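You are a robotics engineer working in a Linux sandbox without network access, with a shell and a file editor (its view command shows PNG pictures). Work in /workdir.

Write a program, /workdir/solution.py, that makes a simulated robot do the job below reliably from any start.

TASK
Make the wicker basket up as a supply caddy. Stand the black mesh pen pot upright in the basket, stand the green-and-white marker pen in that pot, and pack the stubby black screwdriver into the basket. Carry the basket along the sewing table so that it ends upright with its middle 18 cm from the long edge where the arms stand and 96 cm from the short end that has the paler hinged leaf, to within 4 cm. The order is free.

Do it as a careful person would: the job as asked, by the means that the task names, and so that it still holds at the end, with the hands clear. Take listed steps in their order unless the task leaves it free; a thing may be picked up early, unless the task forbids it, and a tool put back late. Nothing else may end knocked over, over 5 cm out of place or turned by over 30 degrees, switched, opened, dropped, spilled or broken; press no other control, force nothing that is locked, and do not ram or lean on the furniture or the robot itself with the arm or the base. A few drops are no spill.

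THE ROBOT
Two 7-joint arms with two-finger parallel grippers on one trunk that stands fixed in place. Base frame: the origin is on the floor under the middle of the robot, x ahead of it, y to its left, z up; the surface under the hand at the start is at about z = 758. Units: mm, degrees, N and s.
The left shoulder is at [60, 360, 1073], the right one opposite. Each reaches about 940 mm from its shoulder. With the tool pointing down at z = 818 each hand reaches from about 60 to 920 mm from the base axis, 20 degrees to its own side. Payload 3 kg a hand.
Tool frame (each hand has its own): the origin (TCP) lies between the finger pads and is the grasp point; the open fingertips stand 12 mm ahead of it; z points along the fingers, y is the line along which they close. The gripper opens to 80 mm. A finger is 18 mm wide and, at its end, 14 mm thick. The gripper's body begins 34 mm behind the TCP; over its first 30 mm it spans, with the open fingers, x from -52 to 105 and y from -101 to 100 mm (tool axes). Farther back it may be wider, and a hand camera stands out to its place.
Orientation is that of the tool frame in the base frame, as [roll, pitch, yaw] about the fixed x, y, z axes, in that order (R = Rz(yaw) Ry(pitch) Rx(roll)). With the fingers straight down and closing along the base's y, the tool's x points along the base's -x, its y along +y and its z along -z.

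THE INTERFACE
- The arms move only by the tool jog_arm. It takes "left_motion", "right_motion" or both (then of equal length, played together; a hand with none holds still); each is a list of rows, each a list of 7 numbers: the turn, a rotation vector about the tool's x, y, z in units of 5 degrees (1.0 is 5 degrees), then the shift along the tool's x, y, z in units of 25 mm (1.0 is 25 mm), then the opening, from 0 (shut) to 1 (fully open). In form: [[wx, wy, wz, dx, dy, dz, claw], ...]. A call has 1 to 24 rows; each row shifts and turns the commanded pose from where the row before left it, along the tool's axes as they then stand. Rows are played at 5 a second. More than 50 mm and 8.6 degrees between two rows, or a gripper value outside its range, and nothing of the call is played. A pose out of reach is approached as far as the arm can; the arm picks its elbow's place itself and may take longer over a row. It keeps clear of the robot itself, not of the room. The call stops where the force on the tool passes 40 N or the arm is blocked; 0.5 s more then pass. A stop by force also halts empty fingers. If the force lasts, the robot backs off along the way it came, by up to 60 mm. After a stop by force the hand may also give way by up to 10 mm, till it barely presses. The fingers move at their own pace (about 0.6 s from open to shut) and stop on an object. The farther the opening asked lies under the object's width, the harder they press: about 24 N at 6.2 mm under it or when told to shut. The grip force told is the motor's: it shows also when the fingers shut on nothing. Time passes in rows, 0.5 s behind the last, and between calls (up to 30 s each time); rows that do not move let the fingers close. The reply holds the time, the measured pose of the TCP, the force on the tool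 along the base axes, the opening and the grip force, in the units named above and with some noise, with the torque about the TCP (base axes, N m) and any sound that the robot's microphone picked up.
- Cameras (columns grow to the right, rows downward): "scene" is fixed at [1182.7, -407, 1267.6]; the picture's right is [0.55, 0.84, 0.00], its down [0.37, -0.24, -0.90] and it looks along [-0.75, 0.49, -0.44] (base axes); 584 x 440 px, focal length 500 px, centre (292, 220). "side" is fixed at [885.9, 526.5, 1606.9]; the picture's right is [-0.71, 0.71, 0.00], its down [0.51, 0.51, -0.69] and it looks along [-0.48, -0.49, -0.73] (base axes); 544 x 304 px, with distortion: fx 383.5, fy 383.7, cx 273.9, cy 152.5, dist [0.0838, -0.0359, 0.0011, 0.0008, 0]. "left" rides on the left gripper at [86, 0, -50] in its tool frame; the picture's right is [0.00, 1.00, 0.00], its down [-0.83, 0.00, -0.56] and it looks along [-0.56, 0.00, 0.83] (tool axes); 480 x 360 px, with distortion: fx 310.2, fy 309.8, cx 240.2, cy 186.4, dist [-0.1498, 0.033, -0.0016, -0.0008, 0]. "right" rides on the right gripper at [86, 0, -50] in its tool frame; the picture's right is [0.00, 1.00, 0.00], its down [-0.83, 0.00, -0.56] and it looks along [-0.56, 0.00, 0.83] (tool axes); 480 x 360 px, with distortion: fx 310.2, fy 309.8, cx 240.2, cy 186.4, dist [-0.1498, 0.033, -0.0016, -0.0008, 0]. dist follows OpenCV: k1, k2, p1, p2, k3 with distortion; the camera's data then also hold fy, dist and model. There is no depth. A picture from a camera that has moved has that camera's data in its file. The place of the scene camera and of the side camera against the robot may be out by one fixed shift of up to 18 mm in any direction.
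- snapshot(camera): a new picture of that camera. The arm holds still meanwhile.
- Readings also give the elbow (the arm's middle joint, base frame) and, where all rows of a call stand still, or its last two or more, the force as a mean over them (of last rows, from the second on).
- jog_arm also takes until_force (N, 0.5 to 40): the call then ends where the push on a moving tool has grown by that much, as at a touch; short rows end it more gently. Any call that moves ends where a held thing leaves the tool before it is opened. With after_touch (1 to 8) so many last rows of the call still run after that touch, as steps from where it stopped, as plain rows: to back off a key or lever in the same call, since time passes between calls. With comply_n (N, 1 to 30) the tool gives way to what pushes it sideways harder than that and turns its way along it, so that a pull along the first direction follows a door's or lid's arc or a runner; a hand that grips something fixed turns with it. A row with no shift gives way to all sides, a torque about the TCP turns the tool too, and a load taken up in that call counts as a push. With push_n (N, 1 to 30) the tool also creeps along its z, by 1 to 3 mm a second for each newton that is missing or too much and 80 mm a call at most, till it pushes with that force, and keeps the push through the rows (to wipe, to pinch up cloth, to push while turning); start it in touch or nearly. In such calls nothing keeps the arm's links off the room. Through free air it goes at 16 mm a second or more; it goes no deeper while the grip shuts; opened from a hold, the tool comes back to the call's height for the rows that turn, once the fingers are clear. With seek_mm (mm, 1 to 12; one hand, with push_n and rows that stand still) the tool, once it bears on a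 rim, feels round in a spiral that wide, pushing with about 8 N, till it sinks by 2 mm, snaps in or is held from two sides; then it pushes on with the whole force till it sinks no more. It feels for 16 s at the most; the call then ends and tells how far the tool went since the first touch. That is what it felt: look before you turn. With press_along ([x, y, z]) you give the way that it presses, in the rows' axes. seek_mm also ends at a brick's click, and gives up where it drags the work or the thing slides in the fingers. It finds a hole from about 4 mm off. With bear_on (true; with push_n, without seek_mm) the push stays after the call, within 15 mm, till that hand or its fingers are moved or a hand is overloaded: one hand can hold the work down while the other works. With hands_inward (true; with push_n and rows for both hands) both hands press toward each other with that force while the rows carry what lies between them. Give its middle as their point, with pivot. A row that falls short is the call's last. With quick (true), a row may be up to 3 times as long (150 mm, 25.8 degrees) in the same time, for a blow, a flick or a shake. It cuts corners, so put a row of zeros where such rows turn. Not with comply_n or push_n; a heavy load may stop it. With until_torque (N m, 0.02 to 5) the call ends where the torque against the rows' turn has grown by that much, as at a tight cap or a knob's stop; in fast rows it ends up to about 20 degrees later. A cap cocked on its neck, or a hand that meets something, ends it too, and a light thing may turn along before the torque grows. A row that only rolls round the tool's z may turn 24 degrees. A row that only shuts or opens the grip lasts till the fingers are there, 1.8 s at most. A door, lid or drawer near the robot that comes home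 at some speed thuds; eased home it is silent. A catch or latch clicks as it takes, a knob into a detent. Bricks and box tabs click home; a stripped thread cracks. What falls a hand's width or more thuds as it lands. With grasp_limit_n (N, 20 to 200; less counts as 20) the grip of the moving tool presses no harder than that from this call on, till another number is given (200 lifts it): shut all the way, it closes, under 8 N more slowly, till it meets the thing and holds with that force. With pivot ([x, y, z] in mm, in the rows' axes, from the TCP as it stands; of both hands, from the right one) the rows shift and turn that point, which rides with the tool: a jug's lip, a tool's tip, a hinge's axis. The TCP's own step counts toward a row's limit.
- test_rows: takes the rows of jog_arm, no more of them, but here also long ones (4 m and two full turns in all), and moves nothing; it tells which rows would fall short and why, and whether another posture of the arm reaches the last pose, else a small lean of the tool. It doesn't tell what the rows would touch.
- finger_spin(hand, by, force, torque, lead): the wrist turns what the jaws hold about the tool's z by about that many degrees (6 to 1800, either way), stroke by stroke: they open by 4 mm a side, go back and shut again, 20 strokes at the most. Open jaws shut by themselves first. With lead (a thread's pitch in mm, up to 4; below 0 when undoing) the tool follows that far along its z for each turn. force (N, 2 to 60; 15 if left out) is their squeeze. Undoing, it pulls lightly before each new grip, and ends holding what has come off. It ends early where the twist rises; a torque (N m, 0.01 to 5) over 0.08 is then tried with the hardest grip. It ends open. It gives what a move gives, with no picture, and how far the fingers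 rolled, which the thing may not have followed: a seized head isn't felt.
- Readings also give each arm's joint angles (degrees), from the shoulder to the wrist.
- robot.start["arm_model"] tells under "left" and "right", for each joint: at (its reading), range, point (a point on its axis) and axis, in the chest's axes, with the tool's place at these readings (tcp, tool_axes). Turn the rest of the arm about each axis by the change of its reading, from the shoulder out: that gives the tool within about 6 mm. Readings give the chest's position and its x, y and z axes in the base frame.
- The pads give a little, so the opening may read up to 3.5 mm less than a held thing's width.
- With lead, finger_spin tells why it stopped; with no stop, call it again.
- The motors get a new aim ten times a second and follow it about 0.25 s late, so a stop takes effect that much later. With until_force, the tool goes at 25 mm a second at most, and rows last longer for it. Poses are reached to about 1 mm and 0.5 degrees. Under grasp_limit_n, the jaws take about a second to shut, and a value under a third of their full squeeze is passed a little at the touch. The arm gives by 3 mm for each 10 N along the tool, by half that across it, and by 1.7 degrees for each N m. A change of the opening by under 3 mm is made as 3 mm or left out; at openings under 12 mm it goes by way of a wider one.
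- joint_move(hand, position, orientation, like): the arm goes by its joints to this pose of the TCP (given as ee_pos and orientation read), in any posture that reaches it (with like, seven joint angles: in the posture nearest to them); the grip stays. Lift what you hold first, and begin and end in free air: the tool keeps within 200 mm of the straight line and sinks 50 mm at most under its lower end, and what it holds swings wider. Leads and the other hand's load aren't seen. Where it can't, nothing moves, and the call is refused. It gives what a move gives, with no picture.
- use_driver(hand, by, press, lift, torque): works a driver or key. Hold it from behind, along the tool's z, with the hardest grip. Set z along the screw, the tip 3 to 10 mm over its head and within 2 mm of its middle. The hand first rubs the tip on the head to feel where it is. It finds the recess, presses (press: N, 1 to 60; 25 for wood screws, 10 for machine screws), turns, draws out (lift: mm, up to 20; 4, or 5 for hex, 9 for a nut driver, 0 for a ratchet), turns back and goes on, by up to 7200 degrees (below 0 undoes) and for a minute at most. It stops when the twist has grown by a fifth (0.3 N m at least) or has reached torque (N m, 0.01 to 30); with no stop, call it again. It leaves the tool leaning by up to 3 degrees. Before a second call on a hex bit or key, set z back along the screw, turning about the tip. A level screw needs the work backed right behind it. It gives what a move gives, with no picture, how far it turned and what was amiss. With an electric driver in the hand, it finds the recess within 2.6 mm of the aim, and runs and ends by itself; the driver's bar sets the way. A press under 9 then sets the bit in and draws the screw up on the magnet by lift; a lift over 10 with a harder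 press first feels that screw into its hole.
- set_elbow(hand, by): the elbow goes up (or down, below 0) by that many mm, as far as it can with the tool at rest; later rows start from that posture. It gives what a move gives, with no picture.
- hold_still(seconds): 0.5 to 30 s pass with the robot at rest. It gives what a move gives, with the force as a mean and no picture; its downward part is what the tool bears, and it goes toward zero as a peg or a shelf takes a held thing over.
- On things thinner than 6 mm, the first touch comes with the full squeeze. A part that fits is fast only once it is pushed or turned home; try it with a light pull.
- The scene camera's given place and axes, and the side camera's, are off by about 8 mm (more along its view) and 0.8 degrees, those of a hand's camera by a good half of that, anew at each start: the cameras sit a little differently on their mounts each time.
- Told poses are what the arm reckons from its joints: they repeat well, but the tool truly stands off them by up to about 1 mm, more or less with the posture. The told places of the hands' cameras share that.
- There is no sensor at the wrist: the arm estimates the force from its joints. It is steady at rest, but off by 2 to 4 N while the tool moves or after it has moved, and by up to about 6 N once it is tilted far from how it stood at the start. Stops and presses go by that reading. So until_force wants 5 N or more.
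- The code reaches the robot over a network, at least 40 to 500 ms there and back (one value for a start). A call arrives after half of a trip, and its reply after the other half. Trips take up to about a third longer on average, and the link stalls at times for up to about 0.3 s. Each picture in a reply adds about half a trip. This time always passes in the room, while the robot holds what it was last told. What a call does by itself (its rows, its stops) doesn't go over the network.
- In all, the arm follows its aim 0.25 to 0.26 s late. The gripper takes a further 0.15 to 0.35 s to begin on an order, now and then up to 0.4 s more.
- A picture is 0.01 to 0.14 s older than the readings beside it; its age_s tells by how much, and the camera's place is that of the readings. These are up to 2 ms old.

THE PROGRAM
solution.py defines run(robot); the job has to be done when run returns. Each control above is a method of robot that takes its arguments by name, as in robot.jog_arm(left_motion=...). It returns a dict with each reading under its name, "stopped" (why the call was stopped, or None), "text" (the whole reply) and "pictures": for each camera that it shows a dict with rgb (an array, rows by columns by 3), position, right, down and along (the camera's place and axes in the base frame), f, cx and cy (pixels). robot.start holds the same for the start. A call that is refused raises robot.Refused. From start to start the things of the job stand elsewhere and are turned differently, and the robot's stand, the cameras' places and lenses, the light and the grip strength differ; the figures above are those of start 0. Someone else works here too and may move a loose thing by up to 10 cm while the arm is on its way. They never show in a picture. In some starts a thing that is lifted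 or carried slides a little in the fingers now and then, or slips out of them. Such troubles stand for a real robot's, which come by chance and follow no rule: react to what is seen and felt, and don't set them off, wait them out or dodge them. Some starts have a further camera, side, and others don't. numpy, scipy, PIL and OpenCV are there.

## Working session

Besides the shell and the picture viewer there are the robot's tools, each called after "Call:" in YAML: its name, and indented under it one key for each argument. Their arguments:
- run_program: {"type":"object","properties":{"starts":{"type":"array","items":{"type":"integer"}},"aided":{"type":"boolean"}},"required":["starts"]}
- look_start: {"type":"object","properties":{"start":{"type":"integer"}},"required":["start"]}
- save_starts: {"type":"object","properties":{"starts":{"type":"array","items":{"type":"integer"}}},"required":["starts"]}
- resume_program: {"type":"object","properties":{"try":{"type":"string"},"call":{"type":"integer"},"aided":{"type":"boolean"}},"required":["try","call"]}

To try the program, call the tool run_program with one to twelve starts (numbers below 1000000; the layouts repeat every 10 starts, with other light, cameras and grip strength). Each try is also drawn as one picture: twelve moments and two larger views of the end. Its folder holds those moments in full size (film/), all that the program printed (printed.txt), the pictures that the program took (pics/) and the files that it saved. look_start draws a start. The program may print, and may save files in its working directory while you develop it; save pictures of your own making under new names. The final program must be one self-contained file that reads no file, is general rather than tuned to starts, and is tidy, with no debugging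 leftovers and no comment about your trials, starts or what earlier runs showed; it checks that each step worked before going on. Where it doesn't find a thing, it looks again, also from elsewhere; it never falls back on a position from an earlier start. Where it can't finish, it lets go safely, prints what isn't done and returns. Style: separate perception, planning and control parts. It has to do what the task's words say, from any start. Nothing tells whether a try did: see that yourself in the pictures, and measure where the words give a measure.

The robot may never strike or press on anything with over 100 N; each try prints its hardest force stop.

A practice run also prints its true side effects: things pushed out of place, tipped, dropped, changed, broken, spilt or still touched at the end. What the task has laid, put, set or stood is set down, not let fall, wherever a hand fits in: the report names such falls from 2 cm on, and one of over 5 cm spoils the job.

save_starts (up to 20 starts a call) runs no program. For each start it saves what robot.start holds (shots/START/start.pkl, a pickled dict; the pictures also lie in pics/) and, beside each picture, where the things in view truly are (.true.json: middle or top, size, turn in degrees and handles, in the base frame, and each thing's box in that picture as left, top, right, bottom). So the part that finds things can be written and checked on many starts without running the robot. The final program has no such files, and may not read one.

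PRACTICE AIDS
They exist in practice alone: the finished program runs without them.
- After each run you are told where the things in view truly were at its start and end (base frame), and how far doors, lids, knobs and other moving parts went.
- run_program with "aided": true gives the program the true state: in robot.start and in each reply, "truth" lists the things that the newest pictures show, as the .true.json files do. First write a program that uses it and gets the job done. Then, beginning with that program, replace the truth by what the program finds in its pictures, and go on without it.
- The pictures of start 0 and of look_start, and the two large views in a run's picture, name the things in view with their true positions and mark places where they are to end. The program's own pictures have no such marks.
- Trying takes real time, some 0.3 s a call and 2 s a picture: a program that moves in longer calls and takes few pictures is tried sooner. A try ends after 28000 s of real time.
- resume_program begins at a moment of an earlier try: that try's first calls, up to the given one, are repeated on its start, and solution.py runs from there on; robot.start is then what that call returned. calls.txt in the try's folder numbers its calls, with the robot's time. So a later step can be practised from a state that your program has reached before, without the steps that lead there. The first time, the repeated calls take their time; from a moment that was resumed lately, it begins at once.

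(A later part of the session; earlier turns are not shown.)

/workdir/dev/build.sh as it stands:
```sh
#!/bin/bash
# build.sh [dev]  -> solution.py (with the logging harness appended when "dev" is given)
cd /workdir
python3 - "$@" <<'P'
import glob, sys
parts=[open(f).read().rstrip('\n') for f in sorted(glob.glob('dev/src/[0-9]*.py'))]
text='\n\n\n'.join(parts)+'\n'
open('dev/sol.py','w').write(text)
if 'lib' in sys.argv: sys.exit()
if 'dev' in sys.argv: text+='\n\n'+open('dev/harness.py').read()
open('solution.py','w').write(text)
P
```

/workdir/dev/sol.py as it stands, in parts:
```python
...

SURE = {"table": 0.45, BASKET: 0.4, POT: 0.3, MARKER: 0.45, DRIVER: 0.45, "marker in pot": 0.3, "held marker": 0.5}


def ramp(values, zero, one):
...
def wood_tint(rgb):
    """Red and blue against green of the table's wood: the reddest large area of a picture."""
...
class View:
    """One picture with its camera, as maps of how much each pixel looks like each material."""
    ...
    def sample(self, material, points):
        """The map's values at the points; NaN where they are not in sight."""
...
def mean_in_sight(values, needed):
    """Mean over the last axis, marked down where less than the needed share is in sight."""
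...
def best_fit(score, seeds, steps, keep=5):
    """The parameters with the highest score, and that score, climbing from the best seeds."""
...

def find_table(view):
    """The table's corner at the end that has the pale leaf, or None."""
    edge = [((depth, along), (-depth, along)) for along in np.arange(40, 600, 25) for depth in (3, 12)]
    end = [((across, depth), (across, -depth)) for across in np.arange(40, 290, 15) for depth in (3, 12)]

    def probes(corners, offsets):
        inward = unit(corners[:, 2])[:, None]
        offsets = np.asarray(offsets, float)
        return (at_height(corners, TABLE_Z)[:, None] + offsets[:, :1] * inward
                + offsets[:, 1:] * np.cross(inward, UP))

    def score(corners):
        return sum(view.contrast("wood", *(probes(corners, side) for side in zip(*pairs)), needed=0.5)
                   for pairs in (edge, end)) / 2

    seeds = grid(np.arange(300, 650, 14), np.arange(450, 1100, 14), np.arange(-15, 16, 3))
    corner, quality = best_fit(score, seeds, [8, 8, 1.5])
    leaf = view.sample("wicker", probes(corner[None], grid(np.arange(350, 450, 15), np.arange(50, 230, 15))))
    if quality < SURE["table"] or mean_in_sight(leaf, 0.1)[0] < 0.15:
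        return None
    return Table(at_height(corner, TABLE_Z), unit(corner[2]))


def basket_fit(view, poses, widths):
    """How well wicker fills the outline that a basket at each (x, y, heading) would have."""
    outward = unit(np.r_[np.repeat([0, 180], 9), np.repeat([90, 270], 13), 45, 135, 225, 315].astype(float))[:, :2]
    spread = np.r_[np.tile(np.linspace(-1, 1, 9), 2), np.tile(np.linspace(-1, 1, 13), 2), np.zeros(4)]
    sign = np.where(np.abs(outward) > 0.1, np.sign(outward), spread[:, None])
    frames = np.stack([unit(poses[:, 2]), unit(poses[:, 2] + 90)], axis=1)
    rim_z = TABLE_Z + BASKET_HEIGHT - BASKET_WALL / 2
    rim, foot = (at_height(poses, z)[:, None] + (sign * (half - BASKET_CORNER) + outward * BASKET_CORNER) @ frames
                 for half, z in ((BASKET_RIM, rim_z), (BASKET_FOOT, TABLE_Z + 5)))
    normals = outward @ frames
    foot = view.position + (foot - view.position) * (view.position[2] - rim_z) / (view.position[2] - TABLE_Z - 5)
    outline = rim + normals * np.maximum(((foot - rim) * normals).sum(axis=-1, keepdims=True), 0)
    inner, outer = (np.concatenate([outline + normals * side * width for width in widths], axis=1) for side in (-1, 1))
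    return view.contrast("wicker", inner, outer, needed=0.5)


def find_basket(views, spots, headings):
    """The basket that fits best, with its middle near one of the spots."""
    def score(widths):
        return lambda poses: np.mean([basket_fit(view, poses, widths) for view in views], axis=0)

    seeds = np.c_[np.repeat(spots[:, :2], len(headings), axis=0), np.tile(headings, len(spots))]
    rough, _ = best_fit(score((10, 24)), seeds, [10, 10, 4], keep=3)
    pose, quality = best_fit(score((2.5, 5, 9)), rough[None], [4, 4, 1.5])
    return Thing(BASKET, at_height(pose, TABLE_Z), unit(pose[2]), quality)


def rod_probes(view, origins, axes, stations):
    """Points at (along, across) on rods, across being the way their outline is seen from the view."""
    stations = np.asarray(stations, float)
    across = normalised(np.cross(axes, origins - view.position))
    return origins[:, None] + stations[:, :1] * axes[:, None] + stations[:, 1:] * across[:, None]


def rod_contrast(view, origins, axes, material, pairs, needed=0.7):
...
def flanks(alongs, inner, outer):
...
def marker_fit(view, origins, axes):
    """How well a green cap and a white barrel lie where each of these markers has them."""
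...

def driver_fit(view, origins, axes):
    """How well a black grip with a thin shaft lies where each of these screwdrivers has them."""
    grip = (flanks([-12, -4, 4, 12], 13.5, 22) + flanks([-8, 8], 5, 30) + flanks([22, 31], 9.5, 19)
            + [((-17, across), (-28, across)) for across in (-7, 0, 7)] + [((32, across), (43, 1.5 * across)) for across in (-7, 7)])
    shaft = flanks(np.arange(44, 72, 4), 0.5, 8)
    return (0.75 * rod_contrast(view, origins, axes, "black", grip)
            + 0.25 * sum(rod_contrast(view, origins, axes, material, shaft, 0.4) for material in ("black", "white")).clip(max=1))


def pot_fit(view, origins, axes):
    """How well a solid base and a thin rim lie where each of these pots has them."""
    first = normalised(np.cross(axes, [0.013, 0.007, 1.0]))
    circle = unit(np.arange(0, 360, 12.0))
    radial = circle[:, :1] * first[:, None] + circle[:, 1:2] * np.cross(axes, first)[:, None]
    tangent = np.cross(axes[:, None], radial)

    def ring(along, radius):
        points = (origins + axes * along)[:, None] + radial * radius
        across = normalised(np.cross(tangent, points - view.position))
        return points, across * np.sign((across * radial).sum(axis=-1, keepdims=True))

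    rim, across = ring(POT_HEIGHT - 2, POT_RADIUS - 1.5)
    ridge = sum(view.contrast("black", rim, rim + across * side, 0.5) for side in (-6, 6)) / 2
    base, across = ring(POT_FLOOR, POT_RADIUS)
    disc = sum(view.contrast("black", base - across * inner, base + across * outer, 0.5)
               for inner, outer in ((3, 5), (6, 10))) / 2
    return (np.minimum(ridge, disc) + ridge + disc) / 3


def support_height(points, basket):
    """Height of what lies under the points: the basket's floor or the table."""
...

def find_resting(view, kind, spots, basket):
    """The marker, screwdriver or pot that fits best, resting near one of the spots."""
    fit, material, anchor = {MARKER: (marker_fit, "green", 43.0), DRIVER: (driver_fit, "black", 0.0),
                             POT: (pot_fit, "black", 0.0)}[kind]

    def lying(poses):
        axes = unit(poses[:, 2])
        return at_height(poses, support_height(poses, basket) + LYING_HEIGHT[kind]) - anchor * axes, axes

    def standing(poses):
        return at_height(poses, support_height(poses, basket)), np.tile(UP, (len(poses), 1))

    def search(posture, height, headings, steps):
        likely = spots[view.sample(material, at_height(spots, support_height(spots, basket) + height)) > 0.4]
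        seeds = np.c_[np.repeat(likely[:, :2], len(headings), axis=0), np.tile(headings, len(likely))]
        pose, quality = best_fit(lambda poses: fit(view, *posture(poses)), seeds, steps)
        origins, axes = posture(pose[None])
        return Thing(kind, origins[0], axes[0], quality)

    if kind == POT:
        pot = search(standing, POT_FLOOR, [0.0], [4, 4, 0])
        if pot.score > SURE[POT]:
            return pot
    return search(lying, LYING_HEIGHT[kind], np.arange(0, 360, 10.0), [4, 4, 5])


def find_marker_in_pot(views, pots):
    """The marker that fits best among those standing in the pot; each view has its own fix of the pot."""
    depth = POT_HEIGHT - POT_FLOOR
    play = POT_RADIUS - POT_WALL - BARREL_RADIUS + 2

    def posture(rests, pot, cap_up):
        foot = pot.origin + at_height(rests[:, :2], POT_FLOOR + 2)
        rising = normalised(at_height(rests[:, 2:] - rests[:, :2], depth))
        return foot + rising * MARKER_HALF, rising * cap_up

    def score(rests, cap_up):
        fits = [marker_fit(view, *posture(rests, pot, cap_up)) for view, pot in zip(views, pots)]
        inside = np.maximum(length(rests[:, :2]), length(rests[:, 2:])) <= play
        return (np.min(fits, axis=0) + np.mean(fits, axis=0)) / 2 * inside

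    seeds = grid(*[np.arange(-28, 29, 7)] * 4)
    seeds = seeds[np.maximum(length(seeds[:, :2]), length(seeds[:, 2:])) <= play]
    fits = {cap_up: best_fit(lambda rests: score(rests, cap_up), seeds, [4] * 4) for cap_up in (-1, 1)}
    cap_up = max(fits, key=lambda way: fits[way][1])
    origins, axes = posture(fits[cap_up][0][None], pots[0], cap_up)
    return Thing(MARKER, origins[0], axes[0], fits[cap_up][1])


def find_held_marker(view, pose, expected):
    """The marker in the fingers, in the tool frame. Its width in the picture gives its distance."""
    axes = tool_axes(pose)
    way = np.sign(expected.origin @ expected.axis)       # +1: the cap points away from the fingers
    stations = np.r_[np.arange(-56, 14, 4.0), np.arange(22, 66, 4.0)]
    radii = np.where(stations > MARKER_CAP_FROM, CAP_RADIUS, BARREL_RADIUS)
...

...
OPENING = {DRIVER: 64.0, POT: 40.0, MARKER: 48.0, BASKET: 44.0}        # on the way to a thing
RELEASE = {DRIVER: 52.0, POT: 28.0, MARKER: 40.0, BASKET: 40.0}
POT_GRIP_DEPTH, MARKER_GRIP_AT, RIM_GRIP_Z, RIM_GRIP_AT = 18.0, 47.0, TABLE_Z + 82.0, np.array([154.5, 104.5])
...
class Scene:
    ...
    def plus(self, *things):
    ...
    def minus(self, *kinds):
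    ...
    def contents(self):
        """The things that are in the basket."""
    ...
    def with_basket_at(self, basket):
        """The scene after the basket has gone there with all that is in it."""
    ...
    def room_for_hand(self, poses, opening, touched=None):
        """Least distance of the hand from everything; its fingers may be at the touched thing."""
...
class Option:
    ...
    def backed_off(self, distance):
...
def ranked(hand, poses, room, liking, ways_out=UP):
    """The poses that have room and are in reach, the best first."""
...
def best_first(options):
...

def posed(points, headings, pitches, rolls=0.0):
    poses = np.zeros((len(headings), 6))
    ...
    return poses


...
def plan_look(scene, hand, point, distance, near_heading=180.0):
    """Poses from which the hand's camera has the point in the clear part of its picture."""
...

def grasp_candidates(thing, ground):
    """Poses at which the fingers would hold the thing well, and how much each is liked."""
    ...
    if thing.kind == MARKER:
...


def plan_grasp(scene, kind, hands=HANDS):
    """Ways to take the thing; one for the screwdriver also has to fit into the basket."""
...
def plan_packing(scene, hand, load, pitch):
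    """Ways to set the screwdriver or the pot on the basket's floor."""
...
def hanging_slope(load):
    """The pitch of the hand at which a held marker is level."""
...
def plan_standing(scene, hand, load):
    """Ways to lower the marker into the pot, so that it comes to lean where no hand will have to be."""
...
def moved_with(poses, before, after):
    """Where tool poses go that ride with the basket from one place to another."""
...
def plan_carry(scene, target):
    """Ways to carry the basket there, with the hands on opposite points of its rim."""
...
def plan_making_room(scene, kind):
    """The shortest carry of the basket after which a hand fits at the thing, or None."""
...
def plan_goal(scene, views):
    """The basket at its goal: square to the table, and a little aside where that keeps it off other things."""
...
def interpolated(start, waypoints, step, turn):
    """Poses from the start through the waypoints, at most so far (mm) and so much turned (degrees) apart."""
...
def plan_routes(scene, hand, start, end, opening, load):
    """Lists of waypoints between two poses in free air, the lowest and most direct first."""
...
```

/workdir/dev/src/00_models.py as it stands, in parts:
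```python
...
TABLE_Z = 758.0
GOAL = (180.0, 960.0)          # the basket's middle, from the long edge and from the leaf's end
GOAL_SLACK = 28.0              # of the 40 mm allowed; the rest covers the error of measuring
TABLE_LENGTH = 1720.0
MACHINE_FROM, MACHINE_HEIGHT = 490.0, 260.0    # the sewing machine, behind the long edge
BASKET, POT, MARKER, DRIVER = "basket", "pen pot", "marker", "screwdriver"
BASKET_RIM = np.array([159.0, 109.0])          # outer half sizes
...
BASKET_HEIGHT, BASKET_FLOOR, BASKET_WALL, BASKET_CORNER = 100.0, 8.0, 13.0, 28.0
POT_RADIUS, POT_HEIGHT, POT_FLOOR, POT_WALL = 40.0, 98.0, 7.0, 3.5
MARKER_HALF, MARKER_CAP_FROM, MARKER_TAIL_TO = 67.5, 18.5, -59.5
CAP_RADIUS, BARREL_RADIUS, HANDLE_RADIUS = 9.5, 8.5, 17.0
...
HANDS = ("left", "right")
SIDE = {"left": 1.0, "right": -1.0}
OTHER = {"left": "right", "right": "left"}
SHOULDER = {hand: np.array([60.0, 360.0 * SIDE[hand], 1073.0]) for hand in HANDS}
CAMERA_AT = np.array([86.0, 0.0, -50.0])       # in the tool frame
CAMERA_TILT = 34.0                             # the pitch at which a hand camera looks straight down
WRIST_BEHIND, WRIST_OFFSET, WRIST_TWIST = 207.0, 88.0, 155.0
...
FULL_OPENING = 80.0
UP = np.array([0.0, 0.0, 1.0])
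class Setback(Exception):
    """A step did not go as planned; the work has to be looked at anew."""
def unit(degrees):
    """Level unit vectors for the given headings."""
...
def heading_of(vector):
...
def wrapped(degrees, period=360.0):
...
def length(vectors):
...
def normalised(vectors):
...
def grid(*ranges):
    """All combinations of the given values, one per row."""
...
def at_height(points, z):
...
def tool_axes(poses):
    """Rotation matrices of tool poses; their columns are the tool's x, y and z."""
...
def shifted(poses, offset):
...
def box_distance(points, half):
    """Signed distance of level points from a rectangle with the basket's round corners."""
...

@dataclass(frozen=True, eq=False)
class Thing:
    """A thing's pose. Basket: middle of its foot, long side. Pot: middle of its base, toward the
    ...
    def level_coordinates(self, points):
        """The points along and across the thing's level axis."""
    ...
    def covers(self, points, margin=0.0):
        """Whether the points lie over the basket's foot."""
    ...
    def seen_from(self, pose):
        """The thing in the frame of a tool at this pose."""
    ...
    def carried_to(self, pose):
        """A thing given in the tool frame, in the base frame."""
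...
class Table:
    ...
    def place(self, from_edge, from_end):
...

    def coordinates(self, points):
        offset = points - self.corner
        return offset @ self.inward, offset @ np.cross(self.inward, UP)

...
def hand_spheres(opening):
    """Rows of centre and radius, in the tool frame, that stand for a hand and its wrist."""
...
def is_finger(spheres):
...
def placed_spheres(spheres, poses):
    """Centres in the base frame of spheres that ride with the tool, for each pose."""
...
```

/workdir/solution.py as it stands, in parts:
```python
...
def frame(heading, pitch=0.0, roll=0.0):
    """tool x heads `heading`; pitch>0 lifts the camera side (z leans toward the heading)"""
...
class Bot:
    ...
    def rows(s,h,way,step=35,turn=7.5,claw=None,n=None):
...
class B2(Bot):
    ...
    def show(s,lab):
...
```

```bash
cd /workdir; cat > dev/src/30_control.py <<'E'
# ======================================================================================
# Control: poses become rows for the arms; the replies are checked
# ======================================================================================

TRAVEL_STEP, LOADED_STEP, FEELING_STEP, TOUCHING_STEP = 36.0, 24.0, 5.0, 2.5     # mm a row
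TURN_STEP, MOST_ROWS = 7.0, 24
TOUCH_FORCE = 6.0
HELD_WIDTH = {DRIVER: (24.0, 42.0), POT: (1.2, 10.0), MARKER: (12.0, 23.0), BASKET: (3.0, 22.0)}


def rows_through(poses, opening):
    """The rows of jog_arm that lead through the poses."""
    axes = tool_axes(poses)
    turns = Rotation.from_matrix(np.swapaxes(axes[:-1], 1, 2) @ axes[1:]).as_rotvec(degrees=True)
    shifts = np.einsum("nij,ni->nj", axes[:-1], np.diff(poses[:, :3], axis=0))
    return np.c_[turns / 5, shifts / 25, np.full(len(turns), opening / FULL_OPENING)].tolist()


class Rig:
    """The two arms with their grippers and cameras."""

    def __init__(self, robot):
        self.robot = robot
        self.readings = dict(robot.start)
        self.asked = {hand: FULL_OPENING for hand in HANDS}
        self.loads = {}        # hand -> what it holds, in its tool frame
        self.tints = {hand: wood_tint(robot.start["pictures"][hand]["rgb"]) for hand in HANDS}

    def pose(self, hand):
        """The measured pose; the last joint tells how many times the heading has gone round."""
        position = np.array(self.readings[f"{hand}_ee_pos"], float)
        roll, pitch, yaw = self.readings[f"{hand}_orientation"]
        about = heading_of(position - SHOULDER[hand]) + 180 - self.readings[f"{hand}_joint angles"][6]
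        return np.r_[position, about + wrapped(yaw - about), -pitch, wrapped(roll - 180)]

    def opening(self, hand):
        return self.readings[f"{hand}_opening"]

    def holds(self, hand, kind):
        narrowest, widest = HELD_WIDTH[kind]
        return self.asked[hand] == 0 and narrowest <= self.opening(hand) <= widest

    def spheres(self, hand):
        """Rows of centre and radius for the hand, its arm and its load, in the base frame."""
        riding = hand_spheres(self.opening(hand))
        if hand in self.loads and self.loads[hand].kind != BASKET:
            riding = np.vstack([riding, self.loads[hand].spheres()])
        centres = placed_spheres(riding, self.pose(hand))
        wrist = self.pose(hand)[:3] - WRIST_BEHIND * tool_axes(self.pose(hand))[:, 2]
        forearm = np.linspace(wrist, self.readings[f"{hand}_elbow"], 7)
        return np.vstack([np.c_[centres, riding[:, 3]], np.c_[forearm, np.full(len(forearm), 70.0)]])

    def view(self, hand, fresh=True):
        """A picture from the hand's camera, with the robot masked out."""
        if fresh:
            self.readings.update(self.robot.snapshot(camera=hand))
        fingers = hand_spheres(self.opening(hand))
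        fingers = fingers[is_finger(fingers)]
        own = np.c_[placed_spheres(fingers, self.pose(hand)), fingers[:, 3] + 2]
        return View(self.readings["pictures"][hand], self.tints[hand],
                    np.vstack([own, self.spheres(OTHER[hand]) + [0, 0, 0, 8]]))

    def reaches(self, hand, waypoints):
        """Whether the robot itself expects the hand to get through the waypoints."""
        poses = interpolated(self.pose(hand), waypoints, 150, 40)
        picks = np.unique(np.linspace(0, len(poses) - 1, MOST_ROWS + 1).round().astype(int))
        try:
            verdict = self.robot.test_rows(**{f"{hand}_motion": rows_through(poses[picks], self.asked[hand])})
        except self.robot.Refused:
            return False
        return not any("fall short" in key for key in verdict)

    def play(self, rows, **options):
        """Play each hand's rows together; returns why they were stopped, or None."""
        count = max(len(sequence) for sequence in rows.values())
        padded = {hand: sequence + [[0.0] * 6 + sequence[-1][6:]] * (count - len(sequence)) for hand, sequence in rows.items()}
        for first in range(0, count, MOST_ROWS):
            try:
                reply = self.robot.jog_arm(**{f"{hand}_motion": sequence[first:first + MOST_ROWS]
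                                              for hand, sequence in padded.items()}, **options)
            except self.robot.Refused as refusal:
                raise Setback(f"a move was refused: {refusal}") from refusal
            self.readings.update(reply)
            if reply["stopped"]:
                return reply["stopped"]
        return None

    def follow(self, routes, step, **options):
        """Move the hands through their waypoints; returns why they were stopped, or None."""
        stopped = self.play({hand: rows_through(interpolated(self.pose(hand), waypoints, step, TURN_STEP), self.asked[hand])
                             for hand, waypoints in routes.items()}, **options)
        for hand, load in self.loads.items():
            if not self.holds(hand, load.kind):
                raise Setback(f"the {load.kind} has left the {hand} hand")
        return stopped

    def move(self, routes, step=None, **options):
        """Move through free air, and make sure that the hands have arrived."""
        step = step or (LOADED_STEP if any(hand in self.loads for hand in routes) else TRAVEL_STEP)
        stopped = self.follow(routes, step, **options)
        if stopped:
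            raise Setback(f"a move was stopped: {stopped}")
        for hand, waypoints in routes.items():
            miss = self.pose(hand) - waypoints[-1]
            if length(miss[:3]) > 10 or length(miss[3:]) > 5:
                raise Setback(f"the {hand} hand fell short of its aim")

    def creep(self, routes):
        """Move slowly near things, and give up at any touch."""
        self.move(routes, FEELING_STEP, until_force=TOUCH_FORCE + 2)

    def feel(self, routes):
        """Move gently until something is touched; returns whether it was."""
        return self.follow(routes, TOUCHING_STEP, until_force=TOUCH_FORCE) is not None

    def set_opening(self, hands, opening):
        for hand in hands:
            self.asked[hand] = opening
            self.loads.pop(hand, None)
        self.play({hand: [[0.0] * 6 + [opening / FULL_OPENING]] for hand in hands})

    def grip(self, hands, thing):
        """Shut the fingers on the thing and make sure that they hold something of its width."""
        self.set_opening(hands, 0.0)
        for hand in hands:
            if not self.holds(hand, thing.kind):
                raise Setback(f"the {hand} hand has missed the {thing.kind}")
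        self.loads.update({hand: thing.seen_from(self.pose(hand)) for hand in hands})
E
cat > dev/src/40_task.py <<'E'
# ======================================================================================
# The job: looking, and the steps that put perception, planning and control together
# ======================================================================================

SURVEY_SPOTS = [((560, 560), (560, -400)), ((540, 250), (540, -680)), ((480, 760), (560, -120))]   # left and right camera
SURVEY_Z, SURVEY_PITCH = 1250.0, 25.0
RESTING = {hand: np.array([400.0, 560.0 * SIDE[hand], 1100.0, 180.0, 0.0, 0.0]) for hand in HANDS}
HOVERS = {DRIVER: (125.0, 50.0), MARKER: (125.0, 50.0), POT: (110.0, 50.0), BASKET: (150.0, 55.0)}
LOOK_DISTANCE = {BASKET: 420.0, POT: 330.0, DRIVER: 300.0, MARKER: 300.0}
NEARBY = 130.0                 # a thing is first looked for this far round its last place
SAME_PLACE = 15.0
CARRY_LIFT = 38.0
MOST_STEPS = 16


class Job:
    def __init__(self, robot):
        self.rig = Rig(robot)
        self.scene = None
        self.doubts = set()    # things that may no longer be where the scene has them

    # ---- Getting about ----

    def travel(self, hand, pose, onward=()):
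        """Take the hand to the pose if it can get there and through the onward poses; returns whether it went."""
        other = self.rig.spheres(OTHER[hand])
        routes = plan_routes(self.scene, hand, self.rig.pose(hand), pose, self.rig.asked[hand], self.rig.loads.get(hand))
        for route in routes[:4]:
            if self.rig.reaches(hand, [*route, *onward]):
                if arm_gap(hand, interpolated(self.rig.pose(hand), [*route, *onward], 40, 20), other).min() < 40:
                    self.rest(OTHER[hand])
                self.rig.move({hand: route})
                return True
        return False

    def rest(self, hand):
        """Take the hand out of the way, to its own side."""
        self.rig.move({hand: plan_routes(self.scene, hand, self.rig.pose(hand), RESTING[hand], self.rig.asked[hand],
                                         self.rig.loads.get(hand))[0]})

    def approach(self, options, distance):
        """Go to that distance from the best option that is within reach, and return it."""
        for option in options[:12]:
            if self.travel(option.hand, option.backed_off(distance), [option.pose] if distance else []):
                return option
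        raise Setback("no planned pose is within reach")

    def free_hands(self):
        return [hand for hand in HANDS if hand not in self.rig.loads]

    # ---- Looking ----

    def look_at(self, point, distance):
        """A view from above of the point, by a free hand."""
        options = [replace(option, merit=option.merit - 0.02 * length(option.pose[:3] - self.rig.pose(hand)[:3]))
                   for hand in self.free_hands()
                   for option in plan_look(self.scene, hand, point, distance, self.rig.pose(hand)[3])]
        hand = self.approach(best_first(options), 0).hand
        if self.rig.asked[hand] < FULL_OPENING:
            self.rig.set_opening([hand], FULL_OPENING)
        return self.rig.view(hand)

    def surveys(self):
        """Views of the whole table from high up, a few at a time."""
        for spots in SURVEY_SPOTS:
            routes = {}
            for hand in self.free_hands():
                pose = np.r_[spots[HANDS.index(hand)], SURVEY_Z, 180.0, SURVEY_PITCH, 0.0]
                start = self.rig.pose(hand)
                routes[hand] = [shifted(start, UP * max(1060 - start[2], 0)), shifted(pose, -tool_axes(pose) @ CAMERA_AT)]
            self.rig.follow(routes, TRAVEL_STEP)
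            yield [self.rig.view(hand) for hand in routes]

    def get_bearings(self):
        """Find the table and the basket, and note where the small things seem to be."""
        views = [self.rig.view(hand, fresh=False) for hand in HANDS]
        for more in self.surveys():
            views += more
            table = find_table(views[2:])
            basket = table and max((find_basket(view, table.spots(20), ALL_ROUND) for view in views), key=sureness)
            if basket and sureness(basket) > 0:
                break
        else:
            raise Setback("the table's corner or the basket is nowhere to be seen")
        self.scene = Scene(table, {BASKET: basket})
        self.doubts = {BASKET}
        for kind in (POT, DRIVER, MARKER):
            thing = max((find_thing(view, kind, table.spots(7), self.scene.things) for view in views), key=sureness)
            if sureness(thing) > 0:
                self.scene = self.scene.plus(thing)
            else:
                self.doubts.add(kind)

    def sight(self, view, kind, around=None):
        """Look for the thing in the view, near its last place; if it is there, put it into the scene."""
        if around is None and kind not in self.scene.things:
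            return False
        known = self.scene.things.get(kind)
        thing = find_near(view, kind, known.origin if around is None else around, NEARBY, self.scene.things)
        if sureness(thing) <= 0:
            return False
        self.scene = self.scene.with_basket_at(thing) if kind == BASKET else self.scene.plus(thing)
        return True

    def locate(self, kind):
        """Find the thing close up: where it was, else anywhere on the table. Returns the view that shows it."""
        def hints():
            if kind in self.scene.things:
                yield self.scene.things[kind].origin, LOOK_DISTANCE[kind]
                yield self.scene.things[kind].origin, LOOK_DISTANCE[kind] + 100
            if kind != BASKET:
                yield self.scene.things[BASKET].origin, LOOK_DISTANCE[BASKET]
            for views in self.surveys():
                guesses = [find_thing(view, kind, self.scene.table.spots(7), self.scene.things) for view in views]
                yield from ((guess.origin, LOOK_DISTANCE[kind]) for guess in sorted(guesses, key=sureness, reverse=True)
                            if sureness(guess) > -0.2)

        for point, distance in hints():
            view = self.look_at(at_height(point, TABLE_Z), distance)
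            if self.sight(view, kind, point):
                return view
        self.scene = self.scene.minus(kind) if kind != BASKET else self.scene
        raise Setback(f"the {kind} is nowhere to be seen")

    def review(self):
        """Find again whatever may have moved."""
        view = None
        for kind in (BASKET, POT, DRIVER, MARKER):
            if kind in self.doubts:
                if not (view and self.sight(view, kind)):
                    view = self.locate(kind)
                self.doubts.discard(kind)

    def watch(self, hand):
        """Have the hand stand by with the basket in its camera's sight."""
        self.approach(plan_watch(self.scene, hand), 0)
        self.rig.set_opening([hand], FULL_OPENING)

    def undisturbed(self, hand, kinds):
        """Whether the watching hand sees the things where the scene has them; if not, the scene follows."""
        view, before = self.rig.view(hand), self.scene
        for kind in kinds:
            if self.sight(view, kind) and displacement(before.things[kind], self.scene.things[kind]) > SAME_PLACE:
                return False
            self.scene = before
        return True

    # ---- Steps ----

    def pick_up(self, kind):
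        """Take the thing, following it with the hand's camera on the way down. Returns the hand."""
        self.doubts.add(kind)
        high, low = HOVERS[kind]
        option = self.approach(plan_grasp(self.scene, kind), high)
        hand = option.hand
        self.rig.set_opening([hand], OPENING[kind])
        for next_height in (low, 0.0):
            if not self.sight(self.rig.view(hand), kind):
                raise Setback(f"the {kind} is not where it was")
            option = most_like(plan_grasp(self.scene, kind, [hand]), option)
            if not option:
                raise Setback(f"the {kind} has been moved")
            height = self.rig.pose(hand)[2] - option.pose[2]
            self.rig.creep({hand: [option.backed_off(height), option.backed_off(next_height)]})
        self.rig.grip([hand], self.scene.things[kind])
        self.scene = self.scene.minus(kind)
        self.rig.creep({hand: [option.backed_off(25)]})
        self.rig.move({hand: [option.backed_off(high)]})
        return hand

    def set_down(self, option):
        """Lower the load the last of its way, till it rests; then let go and back off."""
        hand, load = option.hand, self.rig.loads[option.hand]
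        self.rig.creep({hand: [option.backed_off(22)]})
        self.rig.feel({hand: [option.backed_off(-12)]})
        pose = self.rig.pose(hand)
        if (pose[:3] - option.pose[:3]) @ option.way_out > 17:
            raise Setback(f"the {load.kind} has met something on its way down")
        self.scene = self.scene.plus(load.carried_to(option.pose))
        self.rig.set_opening([hand], RELEASE[load.kind])
        self.rig.creep({hand: [shifted(pose, UP * 45)]})
        self.rig.move({hand: [shifted(pose, UP * 125)]})

    def put_in(self, hand, plan, watched):
        """Bring the load to where the plan has it, while the other hand watches that the place stays put."""
        self.doubts.add(BASKET)
        self.watch(OTHER[hand])
        for _ in range(4):
            self.undisturbed(OTHER[hand], watched)
            option = self.approach(plan(), 125)
            if self.undisturbed(OTHER[hand], watched):
                self.rig.creep({hand: [option.backed_off(100)]})
                if self.undisturbed(OTHER[hand], watched):
                    return self.set_down(option)
                self.rig.move({hand: [option.backed_off(125)]})
        raise Setback("the basket does not keep still")

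    def pack(self, kind):
        """Put the screwdriver or the pot into the basket."""
        hand = self.pick_up(kind)
        pitch = self.rig.pose(hand)[4]
        self.put_in(hand, lambda: plan_packing(self.scene, hand, self.rig.loads[hand], pitch), [BASKET])

    def stand_marker(self):
        """Stand the marker in the pot."""
        hand = self.pick_up(MARKER)
        self.check_hold(hand)
        self.doubts.add(POT)
        self.put_in(hand, lambda: plan_standing(self.scene, hand, self.rig.loads[hand]), [BASKET, POT])

    def check_hold(self, hand):
        """See how the marker sits in the fingers."""
        held = find_held_marker(self.rig.view(hand), self.rig.pose(hand), self.rig.loads[hand])
        if held.score > SURE["held marker"]:
            self.rig.loads[hand] = held

    def carry(self, target):
        """Take the basket by its rim with both hands and set it down at the target."""
        self.doubts.update([BASKET], (thing.kind for thing in self.scene.contents()))
        carries = plan_carry(self.scene, target)
        if not carries:
            raise Setback("there is no room to take the basket by its rim")
        grips, planned_for = carries[0].grips, self.scene.things[BASKET]
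        high, low = HOVERS[BASKET]
        for hand in HANDS:
            self.approach([grips[hand]], high)
        self.rig.set_opening(HANDS, OPENING[BASKET])
        for next_height in (low, 0.0):
            if not rim_in_place([self.rig.view(hand) for hand in HANDS], planned_for):
                raise Setback("the basket is not where it was")
            self.rig.creep({hand: [grips[hand].backed_off(next_height)] for hand in HANDS})
        self.rig.grip(HANDS, planned_for)
        self.rig.move({hand: [shifted(self.rig.pose(hand), UP * CARRY_LIFT)] for hand in HANDS}, 6)
        self.rig.move(carry_routes({hand: self.rig.pose(hand) for hand in HANDS}, planned_for, target), 16)
        self.scene = self.scene.with_basket_at(target)
        self.lower_basket()

    def lower_basket(self):
        """Lower each end of the basket till it stands, let go and back off."""
        def down(hands):
            return {hand: [np.r_[at_height(self.rig.pose(hand), RIM_GRIP_Z - 8), self.rig.pose(hand)[3:]]] for hand in hands}

        self.rig.feel(down(HANDS))
        for hand in HANDS:
            if self.rig.pose(hand)[2] > RIM_GRIP_Z + 4:
                self.rig.feel(down([hand]))
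        self.rig.set_opening(HANDS, RELEASE[BASKET])
        self.rig.creep({hand: [shifted(self.rig.pose(hand), UP * 45)] for hand in HANDS})
        self.rig.move({hand: [shifted(self.rig.pose(hand), UP * 100)] for hand in HANDS})

    def deliver(self):
        """Carry the basket to its goal, after a look at what lies there."""
        view = self.look_at(self.scene.table.place(GOAL[0] + 40, GOAL[1] + 60), 440)
        self.carry(plan_goal(self.scene, [view]))

    def make_room(self, kind):
        target = plan_making_room(self.scene, kind)
        if not target:
            raise Setback(f"no hand fits at the {kind}")
        self.carry(target)

    def let_go(self):
        """Set down whatever is still held, and lift the hands off the work."""
        for hand in HANDS:
            if hand in self.rig.loads and not self.rig.holds(hand, self.rig.loads[hand].kind):
                del self.rig.loads[hand]
        for hand in HANDS:
            pose = self.rig.pose(hand)
            if hand not in self.rig.loads and self.rig.asked[hand] == 0:
                self.rig.set_opening([hand], 44)
            if pose[2] < 920:
                self.rig.follow({hand: [shifted(pose, UP * (930 - pose[2]))]}, 12)

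    # ---- The whole ----

    def undone(self):
        """What is still to be done, by the scene as it was last seen, in the order of doing it."""
        scene = self.scene
        packed = {thing.kind: thing for thing in scene.contents()}
        pot, marker = packed.get(POT), packed.get(MARKER)
        off_goal = length(np.array(scene.table.coordinates(scene.things[BASKET].origin)) - GOAL)
        wanting = {DRIVER: DRIVER not in packed, POT: not (pot and pot.upright),
                   MARKER: not (pot and marker and marker.upright), BASKET: off_goal > GOAL_SLACK}
        return [kind for kind in wanting if wanting[kind]]

    def do_next_step(self):
        """Do the first thing that is still to be done; returns False if there is none."""
        if not self.scene:
            self.get_bearings()
        self.review()
        kind = next(iter(self.undone()), None)
        if kind == BASKET:
            self.deliver()
        elif kind and not plan_grasp(self.scene, kind):
            self.make_room(kind)
        elif kind == MARKER:
            self.stand_marker()
        elif kind:
            self.pack(kind)
        return kind is not None


def run(robot):
    job = Job(robot)
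    for _ in range(MOST_STEPS):
        try:
            if not job.do_next_step():
                print("Done: the caddy is made up and stands at its place.")
                break
        except Setback as setback:
            print(f"Setback: {setback}.")
            job.let_go()
    for hand in HANDS:
        job.rest(hand)
E
python3 - <<'E'
p='/workdir/dev/src/00_models.py'; s=open(p).read()
s=s.replace('''    def coordinates(self, points):
''','''    def spots(self, spacing):
        """Points all over the part of the table that is in front of the sewing machine."""
        return self.place(*grid(np.arange(0, MACHINE_FROM - 50, spacing), np.arange(0, TABLE_LENGTH, spacing)).T)

    def coordinates(self, points):
''')
s=s.replace('''@dataclass(frozen=True, eq=False)
class Table:''','''def displacement(before, after):
    """How far a thing has moved; for the basket, how far its ends have."""
    shift = length(after.origin - before.origin)
    if before.kind != BASKET:
        return shift
    return shift + np.radians(abs(wrapped(heading_of(after.axis) - heading_of(before.axis), 180))) * BASKET_RIM[0] / 2


@dataclass(frozen=True, eq=False)
class Table:''')
open(p,'w').write(s)

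p='/workdir/dev/src/10_perception.py'; s=open(p).read()
a=s.index('def find_table'); b=s.index('def basket_fit')
s=s[:a]+'''def find_table(views):
    """The table's corner at the end that has the pale leaf, or None."""
    def probes(corners, offsets):
        inward = unit(corners[:, 2])[:, None]
        offsets = np.asarray(offsets, float)
        return (at_height(corners, TABLE_Z)[:, None] + offsets[:, :1] * inward
                + offsets[:, 1:] * np.cross(inward, UP))

    def score(edge_length, depths):
        edge = [((depth, along), (-depth, along)) for along in np.arange(40, edge_length, 25) for depth in depths]
        end = [((across, depth), (across, -depth)) for across in np.arange(40, 290, 15) for depth in depths]

        def contrast(corners, pairs):
            inner, outer = (probes(corners, side) for side in zip(*pairs))
            steps = [view.sample("wood", inner) - view.sample("wood", outer) for view in views]
            return mean_in_sight(np.concatenate(steps, axis=-1), 0.5 / len(views))

        return lambda corners: (contrast(corners, edge) + contrast(corners, end)) / 2

    seeds = grid(np.arange(300, 650, 16), np.arange(450, 1100, 16), np.arange(-15, 16, 3))
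    rough, _ = best_fit(score(600, [14]), seeds, [8, 8, 1.5])
    corner, quality = best_fit(score(1400, [3, 6, 12]), rough + grid([0], [0], np.arange(-3, 3.1, 0.5)), [4, 4, 0.3], keep=2)
    on_leaf = probes(corner[None], grid(np.arange(350, 450, 15), np.arange(50, 230, 15)))
    leaf = max(mean_in_sight(view.sample("wicker", on_leaf), 0.1)[0] for view in views)
    if quality < SURE["table"] or leaf < 0.15:
        return None
    return Table(at_height(corner, TABLE_Z), unit(corner[2]))


'''+s[b:]
a=s.index('def find_basket'); b=s.index('def rod_probes')
s=s[:a]+'''def find_basket(view, spots, headings):
    """The basket that fits best, with its middle near one of the spots."""
    seeds = np.c_[np.repeat(spots[:, :2], len(headings), axis=0), np.tile(headings, len(spots))]
    rough, _ = best_fit(lambda poses: basket_fit(view, poses, (10, 24)), seeds, [10, 10, 4], keep=3)
    pose, quality = best_fit(lambda poses: basket_fit(view, poses, (2.5, 5, 9)), rough[None], [4, 4, 1.5])
    return Thing(BASKET, at_height(pose, TABLE_Z), unit(pose[2]), quality)


def rim_in_place(views, basket):
    """Whether close views, each of a part of the rim, show the basket's outline where it should be."""
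    pose = np.r_[basket.origin[:2], heading_of(basket.axis)]
    poses = pose + grid(np.arange(-110, 111, 5), np.arange(-110, 111, 5), [0])
    fits = sum(basket_fit(view, poses, (4, 10), needed=0.1) for view in views)
    return fits[length(poses - pose) <= 12].max() > 0.85 * fits.max()


'''+s[b:]
s=s.replace('def basket_fit(view, poses, widths):','def basket_fit(view, poses, widths, needed=0.5):').replace('return view.contrast("wicker", inner, outer, needed=0.5)','return view.contrast("wicker", inner, outer, needed)')
a=s.index('def driver_fit'); b=s.index('def pot_fit')
s=s[:a]+'''def driver_fit(view, origins, axes):
    """How well a black grip with a thin shaft lies where each of these screwdrivers has them."""
    sides = flanks([-12, -4, 4, 12], 13.5, 22) + flanks([-8, 8], 5, 30) + flanks([22, 31], 9.5, 19)
    butt = [((inner, across), (outer, across)) for inner, outer in ((-17, -28), (-12, -34)) for across in (-7, 0, 7)]
    front = [((inner, across), (outer, 1.5 * across)) for inner, outer in ((32, 43), (28, 50)) for across in (-7, 7)]
    grip = [rod_contrast(view, origins, axes, "black", pairs) for pairs in (sides[::2], sides[1::2], butt, front)]
    shaft = sum(rod_contrast(view, origins, axes, material, flanks(np.arange(44, 72, 4), 0.5, 8), 0.4)
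                for material in ("black", "white"))
    return 0.3 * np.min(grip, axis=0) + 0.45 * np.average(grip, axis=0, weights=[2, 2, 1, 1]) + 0.25 * shaft.clip(max=1)


'''+s[b:]
s=s.replace('''    def search(posture, height, headings, steps):
        likely = spots[view.sample(material, at_height(spots, support_height(spots, basket) + height)) > 0.4]
''','''    def search(posture, height, headings, steps):
        points = at_height(spots, support_height(spots, basket) + height)
        likely = spots[(view.sample(material, points) > 0.4) & ~behind_wall(view, points, basket)]
''')
s=s.replace('''def find_resting(''','''def behind_wall(view, points, basket):
    """Whether a wall of the basket stands between the camera and the points."""
    share = (TABLE_Z + BASKET_HEIGHT - points[..., 2:]) / (view.position[2] - points[..., 2:])
    at_rim = points + (view.position - points) * share
    return (box_distance(basket.level_coordinates(at_rim), BASKET_RIM) < 0) != basket.covers(points)


def find_resting(''')
a=s.index('def find_marker_in_pot'); b=s.index('def find_held_marker')
s=s[:a]+'''def find_marker_in_pot(view, pot):
    """The marker that fits best among those standing in the pot."""
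    depth = POT_HEIGHT - POT_FLOOR
    play = POT_RADIUS - POT_WALL - BARREL_RADIUS + 2

    def posture(rests, cap_up):
        """Rows of where the marker meets the pot's floor and where it passes the mouth."""
        foot = pot.origin + at_height(rests[:, :2], POT_FLOOR + 2)
        rising = normalised(at_height(rests[:, 2:] - rests[:, :2], depth))
        return foot + rising * MARKER_HALF, rising * cap_up

    def inside(rests):
        return np.maximum(length(rests[:, :2]), length(rests[:, 2:])) <= play

    seeds = grid(*[np.arange(-28, 29, 7)] * 4)
    markers = []
    for cap_up in (-1, 1):
        rest, quality = best_fit(lambda rests: marker_fit(view, *posture(rests, cap_up)) * inside(rests),
                                 seeds[inside(seeds)], [4] * 4)
        origins, axes = posture(rest[None], cap_up)
        markers.append(Thing(MARKER, origins[0], axes[0], quality))
    return max(markers, key=sureness)


def sureness(thing):
    """Above zero for a fit that is good enough to be the thing."""
    return thing.score - SURE["marker in pot" if thing.kind == MARKER and thing.upright else thing.kind]


def find_thing(view, kind, spots, known):
    """What fits best near the spots, given the other things that are known."""
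    if kind == BASKET:
        return find_basket(view, spots[::9], ALL_ROUND)
    pot = known.get(POT)
    if kind == POT or not (pot and pot.upright):
        return find_resting(view, kind, spots, known[BASKET])
    in_pot = length((spots - pot.origin)[:, :2]) < POT_RADIUS + 8
    fits = [find_resting(view, kind, spots[~in_pot], known[BASKET])]
    if kind == MARKER and in_pot.any():
        fits.append(find_marker_in_pot(view, pot))
    return max(fits, key=sureness)


def find_near(view, kind, point, radius, known):
    """What fits best within the radius of the point."""
    spots = at_height(point[:2] + grid(*[np.arange(-radius, radius + 1, 6)] * 2), TABLE_Z)
    thing = find_thing(view, kind, spots, known)
    if kind == BASKET and thing.axis @ known[BASKET].axis < 0:
        return replace(thing, axis=-thing.axis)
    return thing


'''+s[b:]
s=s.replace('"held marker": 0.5}\n','"held marker": 0.5}\nALL_ROUND = np.arange(0.0, 180.0, 10.0)        # the headings that a basket can have\n')
open(p,'w').write(s)

p='/workdir/dev/src/20_planning.py'; s=open(p).read()
s=s.replace('''def grasp_candidates(''','''def plan_watch(scene, hand):
    """Poses on the hand's own side from which its camera sees into the basket, past the other hand."""
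    bearings, elevations, pitches = grid(np.arange(60, 131, 10) * SIDE[hand], [42, 48], [-20, -10, 0]).T
    slant = unit(bearings) * np.cos(np.radians(elevations))[:, None] + UP * np.sin(np.radians(elevations))[:, None]
    poses = posed(scene.things[BASKET].origin + UP * 50 + 480 * slant, bearings % 360, pitches)
    poses = shifted(poses, -tool_axes(poses) @ CAMERA_AT)
    liking = -0.1 * np.abs(np.abs(bearings) - 100) - 0.3 * np.abs(pitches + 90 - CAMERA_TILT - elevations - 5)
    return ranked(hand, poses, scene.room_for_hand(poses, FULL_OPENING) - 25, liking)


def grasp_candidates(''')
s=s.replace('''def posed(''','''def most_like(options, earlier):
    """The option that is the earlier one but for a small correction, or None."""
    near = [option for option in options if length(option.pose[:3] - earlier.pose[:3]) < 25
            and abs(option.pose[3] - earlier.pose[3]) < 15 and option.pose[4] == earlier.pose[4]]
    return min(near, key=lambda option: length(option.pose - earlier.pose), default=None)


def arm_gap(hand, poses, other_spheres):
    """Distance of the hand and its wrist, at each pose, from the other arm."""
    points = placed_spheres(grid([0], [0], [-50, -130, -WRIST_BEHIND]), poses)
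    return (length(points[..., None, :] - other_spheres[:, :3]) - other_spheres[:, 3]).min(axis=(-1, -2)) - 110


def posed(''')
s=s.replace('''@dataclass(frozen=True, eq=False)
class Carry:''','''def carry_routes(poses, before, after):
    """Waypoints in step for the two hands, so that they keep their distance while the basket turns."""
    turn = wrapped(heading_of(after.axis) - heading_of(before.axis))
    count = int(max(length(after.origin - before.origin) / 8, abs(turn) / 1.5, 1)) + 1
    shares = (1 - np.cos(np.linspace(0, np.pi, count + 1)[1:])) / 2
    places = [replace(before, origin=before.origin + (after.origin - before.origin) * share,
                      axis=unit(heading_of(before.axis) + turn * share)) for share in shares]
    return {hand: [moved_with(pose, before, place) for place in places] for hand, pose in poses.items()}


@dataclass(frozen=True, eq=False)
class Carry:''')
open(p,'w').write(s)
p='/workdir/dev/src/40_task.py'; s=open(p).read()
s=s.replace("planned_for, target), 16)","planned_for, target))")
open(p,'w').write(s)
E
cat > dev/harness.py <<'E'
# ---------------- development harness (not part of the final program) ----------------
import pickle as _pickle, time as _time, traceback as _tb, builtins as _b, sys as _sys
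np.set_printoptions(precision=1, suppress=True, linewidth=200)
_log = open('log.txt', 'w')
_S = {'truth': {}, 'n': 0, 't': 0.0, 'view': 0}
_NAMES = {BASKET: 'finished-work basket', POT: 'pen pot', MARKER: 'marker pen', DRIVER: 'stubby screwdriver'}
def _L(*a):
    _log.write(('%3d %5.1f ' % (_S['n'], _S['t'])) + ' '.join(map(str, a)) + '\n'); _log.flush()
def print(*a):
    _L('PRINT', *a); _b.print('[%d]' % _S['n'], *a)
def _take(r):
    t = r.get('truth')
    if t:
        for x in (t['things'] if isinstance(t, dict) else t): _S['truth'][x['name']] = x
    _S['t'] = r.get('time', _S['t'])
def _true(kind):
    t = _S['truth'].get(_NAMES[kind])
    return t and (np.array(t['handles'][0] if kind == DRIVER else t['centre']), t['yaw'], t['tilt'])
def _desc(th):
    o = th.origin + (th.axis * 49 if th.kind == POT else 0)
    s = '%s score %.2f at %s hd %.0f el %.0f' % (th.kind, th.score, o, heading_of(th.axis), np.degrees(np.arcsin(np.clip(th.axis[2], -1, 1))))
    t = _true(th.kind)
    if t: s += ' ERR %s %.0f (tilt %s)' % ((o - t[0])[:2 if th.kind == BASKET else 3], 0 if th.kind == POT else wrapped(heading_of(th.axis) - t[1], 180), t[2])
    return s
class _Robot:
    def __init__(s, r): s._r = r; s.start = r.start; s.Refused = r.Refused; _take(r.start)
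    def __getattr__(s, name):
        def call(**kw):
            _S['n'] += 1
            r = getattr(s._r, name)(**kw); _take(r)
            if name == 'test_rows':
                if r['text'] != 'every row is in reach': _L('test', r['text'][:200])
            elif name == 'jog_arm':
                for h in HANDS:
                    if h + '_motion' in kw:
                        _L(' jog', h, len(kw[h + '_motion']), 'uf' if 'until_force' in kw else '', r[h + '_ee_pos'], r[h + '_orientation'], 'F', r[h + '_contact_force'], 'o', r[h + '_opening'], 'q7', r[h + '_joint angles'][6], ('STOP ' + r['stopped']) if r['stopped'] else '')
                if _S['truth']: _L('   true', [(k[:3], *map(str, _true(k))) for k in _NAMES if _true(k)])
                for k in r:
                    if 'sound' in k or 'hear' in k: _L('SOUND', k, r[k])
            return r
        return call
def _wrap(name, show):
    f = globals()[name]
    def g(*a, **k):
        t = _time.process_time(); r = f(*a, **k); _L(name, show(r, *a), '%.1fs' % (_time.process_time() - t)); return r
    globals()[name] = g
_wrap('find_thing', lambda r, v, *a: 'v%d ' % v._id + _desc(r))
_wrap('find_table', lambda r, *a: r and (r.corner, heading_of(r.inward), 'goal', r.place(*GOAL), _S['truth'].get('table front', {}).get('top')))
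_wrap('find_held_marker', lambda r, v, pose, e: 'v%d slope %.0f (%.0f) o %s (%s) ' % (v._id, hanging_slope(r), hanging_slope(e), r.origin, e.origin) + _desc(r.carried_to(pose)))
_wrap('rim_in_place', lambda r, *a: r)
_wrap('plan_goal', lambda r, sc, *a: (r.origin, heading_of(r.axis), np.array(sc.table.coordinates(r.origin))))
_view = Rig.view
def _view2(s, hand, fresh=True):
    v = _view(s, hand, fresh); _S['view'] += 1; v._id = _S['view']
    p = dict(s.readings['pictures'][hand]); p['rgb'] = cv2.imencode('.png', p['rgb'])[1]
    with open('views.pkl', 'ab') as f:
        _pickle.dump(dict(id=v._id, call=_S['n'], hand=hand, picture=p, tint=s.tints[hand], truth=dict(_S['truth']), caller=_sys._getframe(1).f_code.co_name,
                          readings={k: x for k, x in s.readings.items() if k.startswith(HANDS)}, loads={h: (l.kind, l.origin, l.axis) for h, l in s.loads.items()}), f)
    return v
Rig.view = _view2
for _m in ('pick_up', 'set_down', 'put_in', 'carry', 'locate', 'make_room', 'let_go', 'rest', 'watch', 'look_at', 'review'):
    def _mk(name, f):
        def g(s, *a):
            _L('>>', name, *[x if isinstance(x, (str, np.ndarray)) else x.pose if isinstance(x, Option) else x.origin if isinstance(x, Thing) else '' for x in a]); return f(s, *a)
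        return g
    if hasattr(Job, _m): setattr(Job, _m, _mk(_m, getattr(Job, _m)))
_run = run
def run(robot):
    try: _run(_Robot(robot))
    except Exception:
        _L(_tb.format_exc()); raise
E
dev/build.sh dev; python3 -c "import ast;ast.parse(open('solution.py').read())"; wc -l dev/sol.py
```

```text
1372 dev/sol.py
```

Call:
run_program:
  starts: [1]
  aided: true

```text
start 1: the program ran to its end; ended at 164 s after 123 calls; force stops 0; side effects: screwdriver on the floor; picture: runs/007_start1/film.png
truly, at the start (base frame, mm): pen pot middle [546.0, 476.0, 807.0], turned 116.0 degrees; basket top [639.0, 8.0, 766.0], turned -81.0 degrees; marker pen middle [589.0, -487.0, 767.0], turned -105.0 degrees; stubby screwdriver middle [834.0, -305.0, 774.0], turned -66.0 degrees; finished-work basket middle [639.0, 8.0, 808.0], turned -81.0 degrees; table front top [660.0, -160.0, 758.0], turned -90.0 degrees
truly, at the end (base frame, mm): pen pot middle [546.0, 476.0, 807.0], turned 116.0 degrees; basket top [611.0, 126.0, 766.0], turned -80.0 degrees; marker pen middle [589.0, -487.0, 767.0], turned -105.0 degrees; stubby screwdriver middle [-118.0, -646.0, 12.0], turned -53.0 degrees; finished-work basket middle [611.0, 126.0, 808.0], turned -80.0 degrees; table front top [660.0, -160.0, 758.0], turned -90.0 degrees
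truly, parts that move: winder spindle turns from 0 (shut) to 360 (open) degrees: 0 at the start, 0 to 0 on the way, 0 at the end; foot pressure screw turns from -180 (shut) to 180 (open) degrees: 0 at the start, 0 to 0 on the way, 0 at the end; thread take-up lever slides from -35 (shut) to 12 (open) mm: -0 at the start, -0 to -0 on the way, -0 at the end; hand wheel turns from 0 (shut) to 360 (open) degrees: -0 at the start, -0 to -0 on the way, -0 at the end; hand crank turns from 0 (shut) to 360 (open) degrees: -0 at the start, -0 to -0 on the way, -0 at the end; bobbin winder lever turns from 0 (shut) to 50 (open) degrees: 0 at the start, 0 to 0 on the way, 0 at the end; needle bar slides from -3 (shut) to 29 (open) mm: 7.7 at the start, 7.7 to 7.7 on the way, 7.7 at the end; stitch length lever turns from 30 (shut) to -28 (open) degrees: 22 at the start, 22 to 22 on the way, 22 at the end
[23] Setback: the screwdriver has left the right hand.
[78] Setback: the screwdriver has left the right hand.
[121] Setback: no hand fits at the screwdriver.
[121] Setback: no hand fits at the screwdriver.
[121] Setback: no hand fits at the screwdriver.
[121] Setback: no hand fits at the screwdriver.
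[121] Setback: no hand fits at the screwdriver.
[121] Setback: no hand fits at the screwdriver.
[121] Setback: no hand fits at the screwdriver.
[121] Setback: no hand fits at the screwdriver.
[121] Setback: no hand fits at the screwdriver.
[121] Setback: no hand fits at the screwdriver.
[121] Setback: no hand fits at the screwdriver.
[121] Setback: no hand fits at the screwdriver.
[121] Setback: no hand fits at the screwdriver.
```

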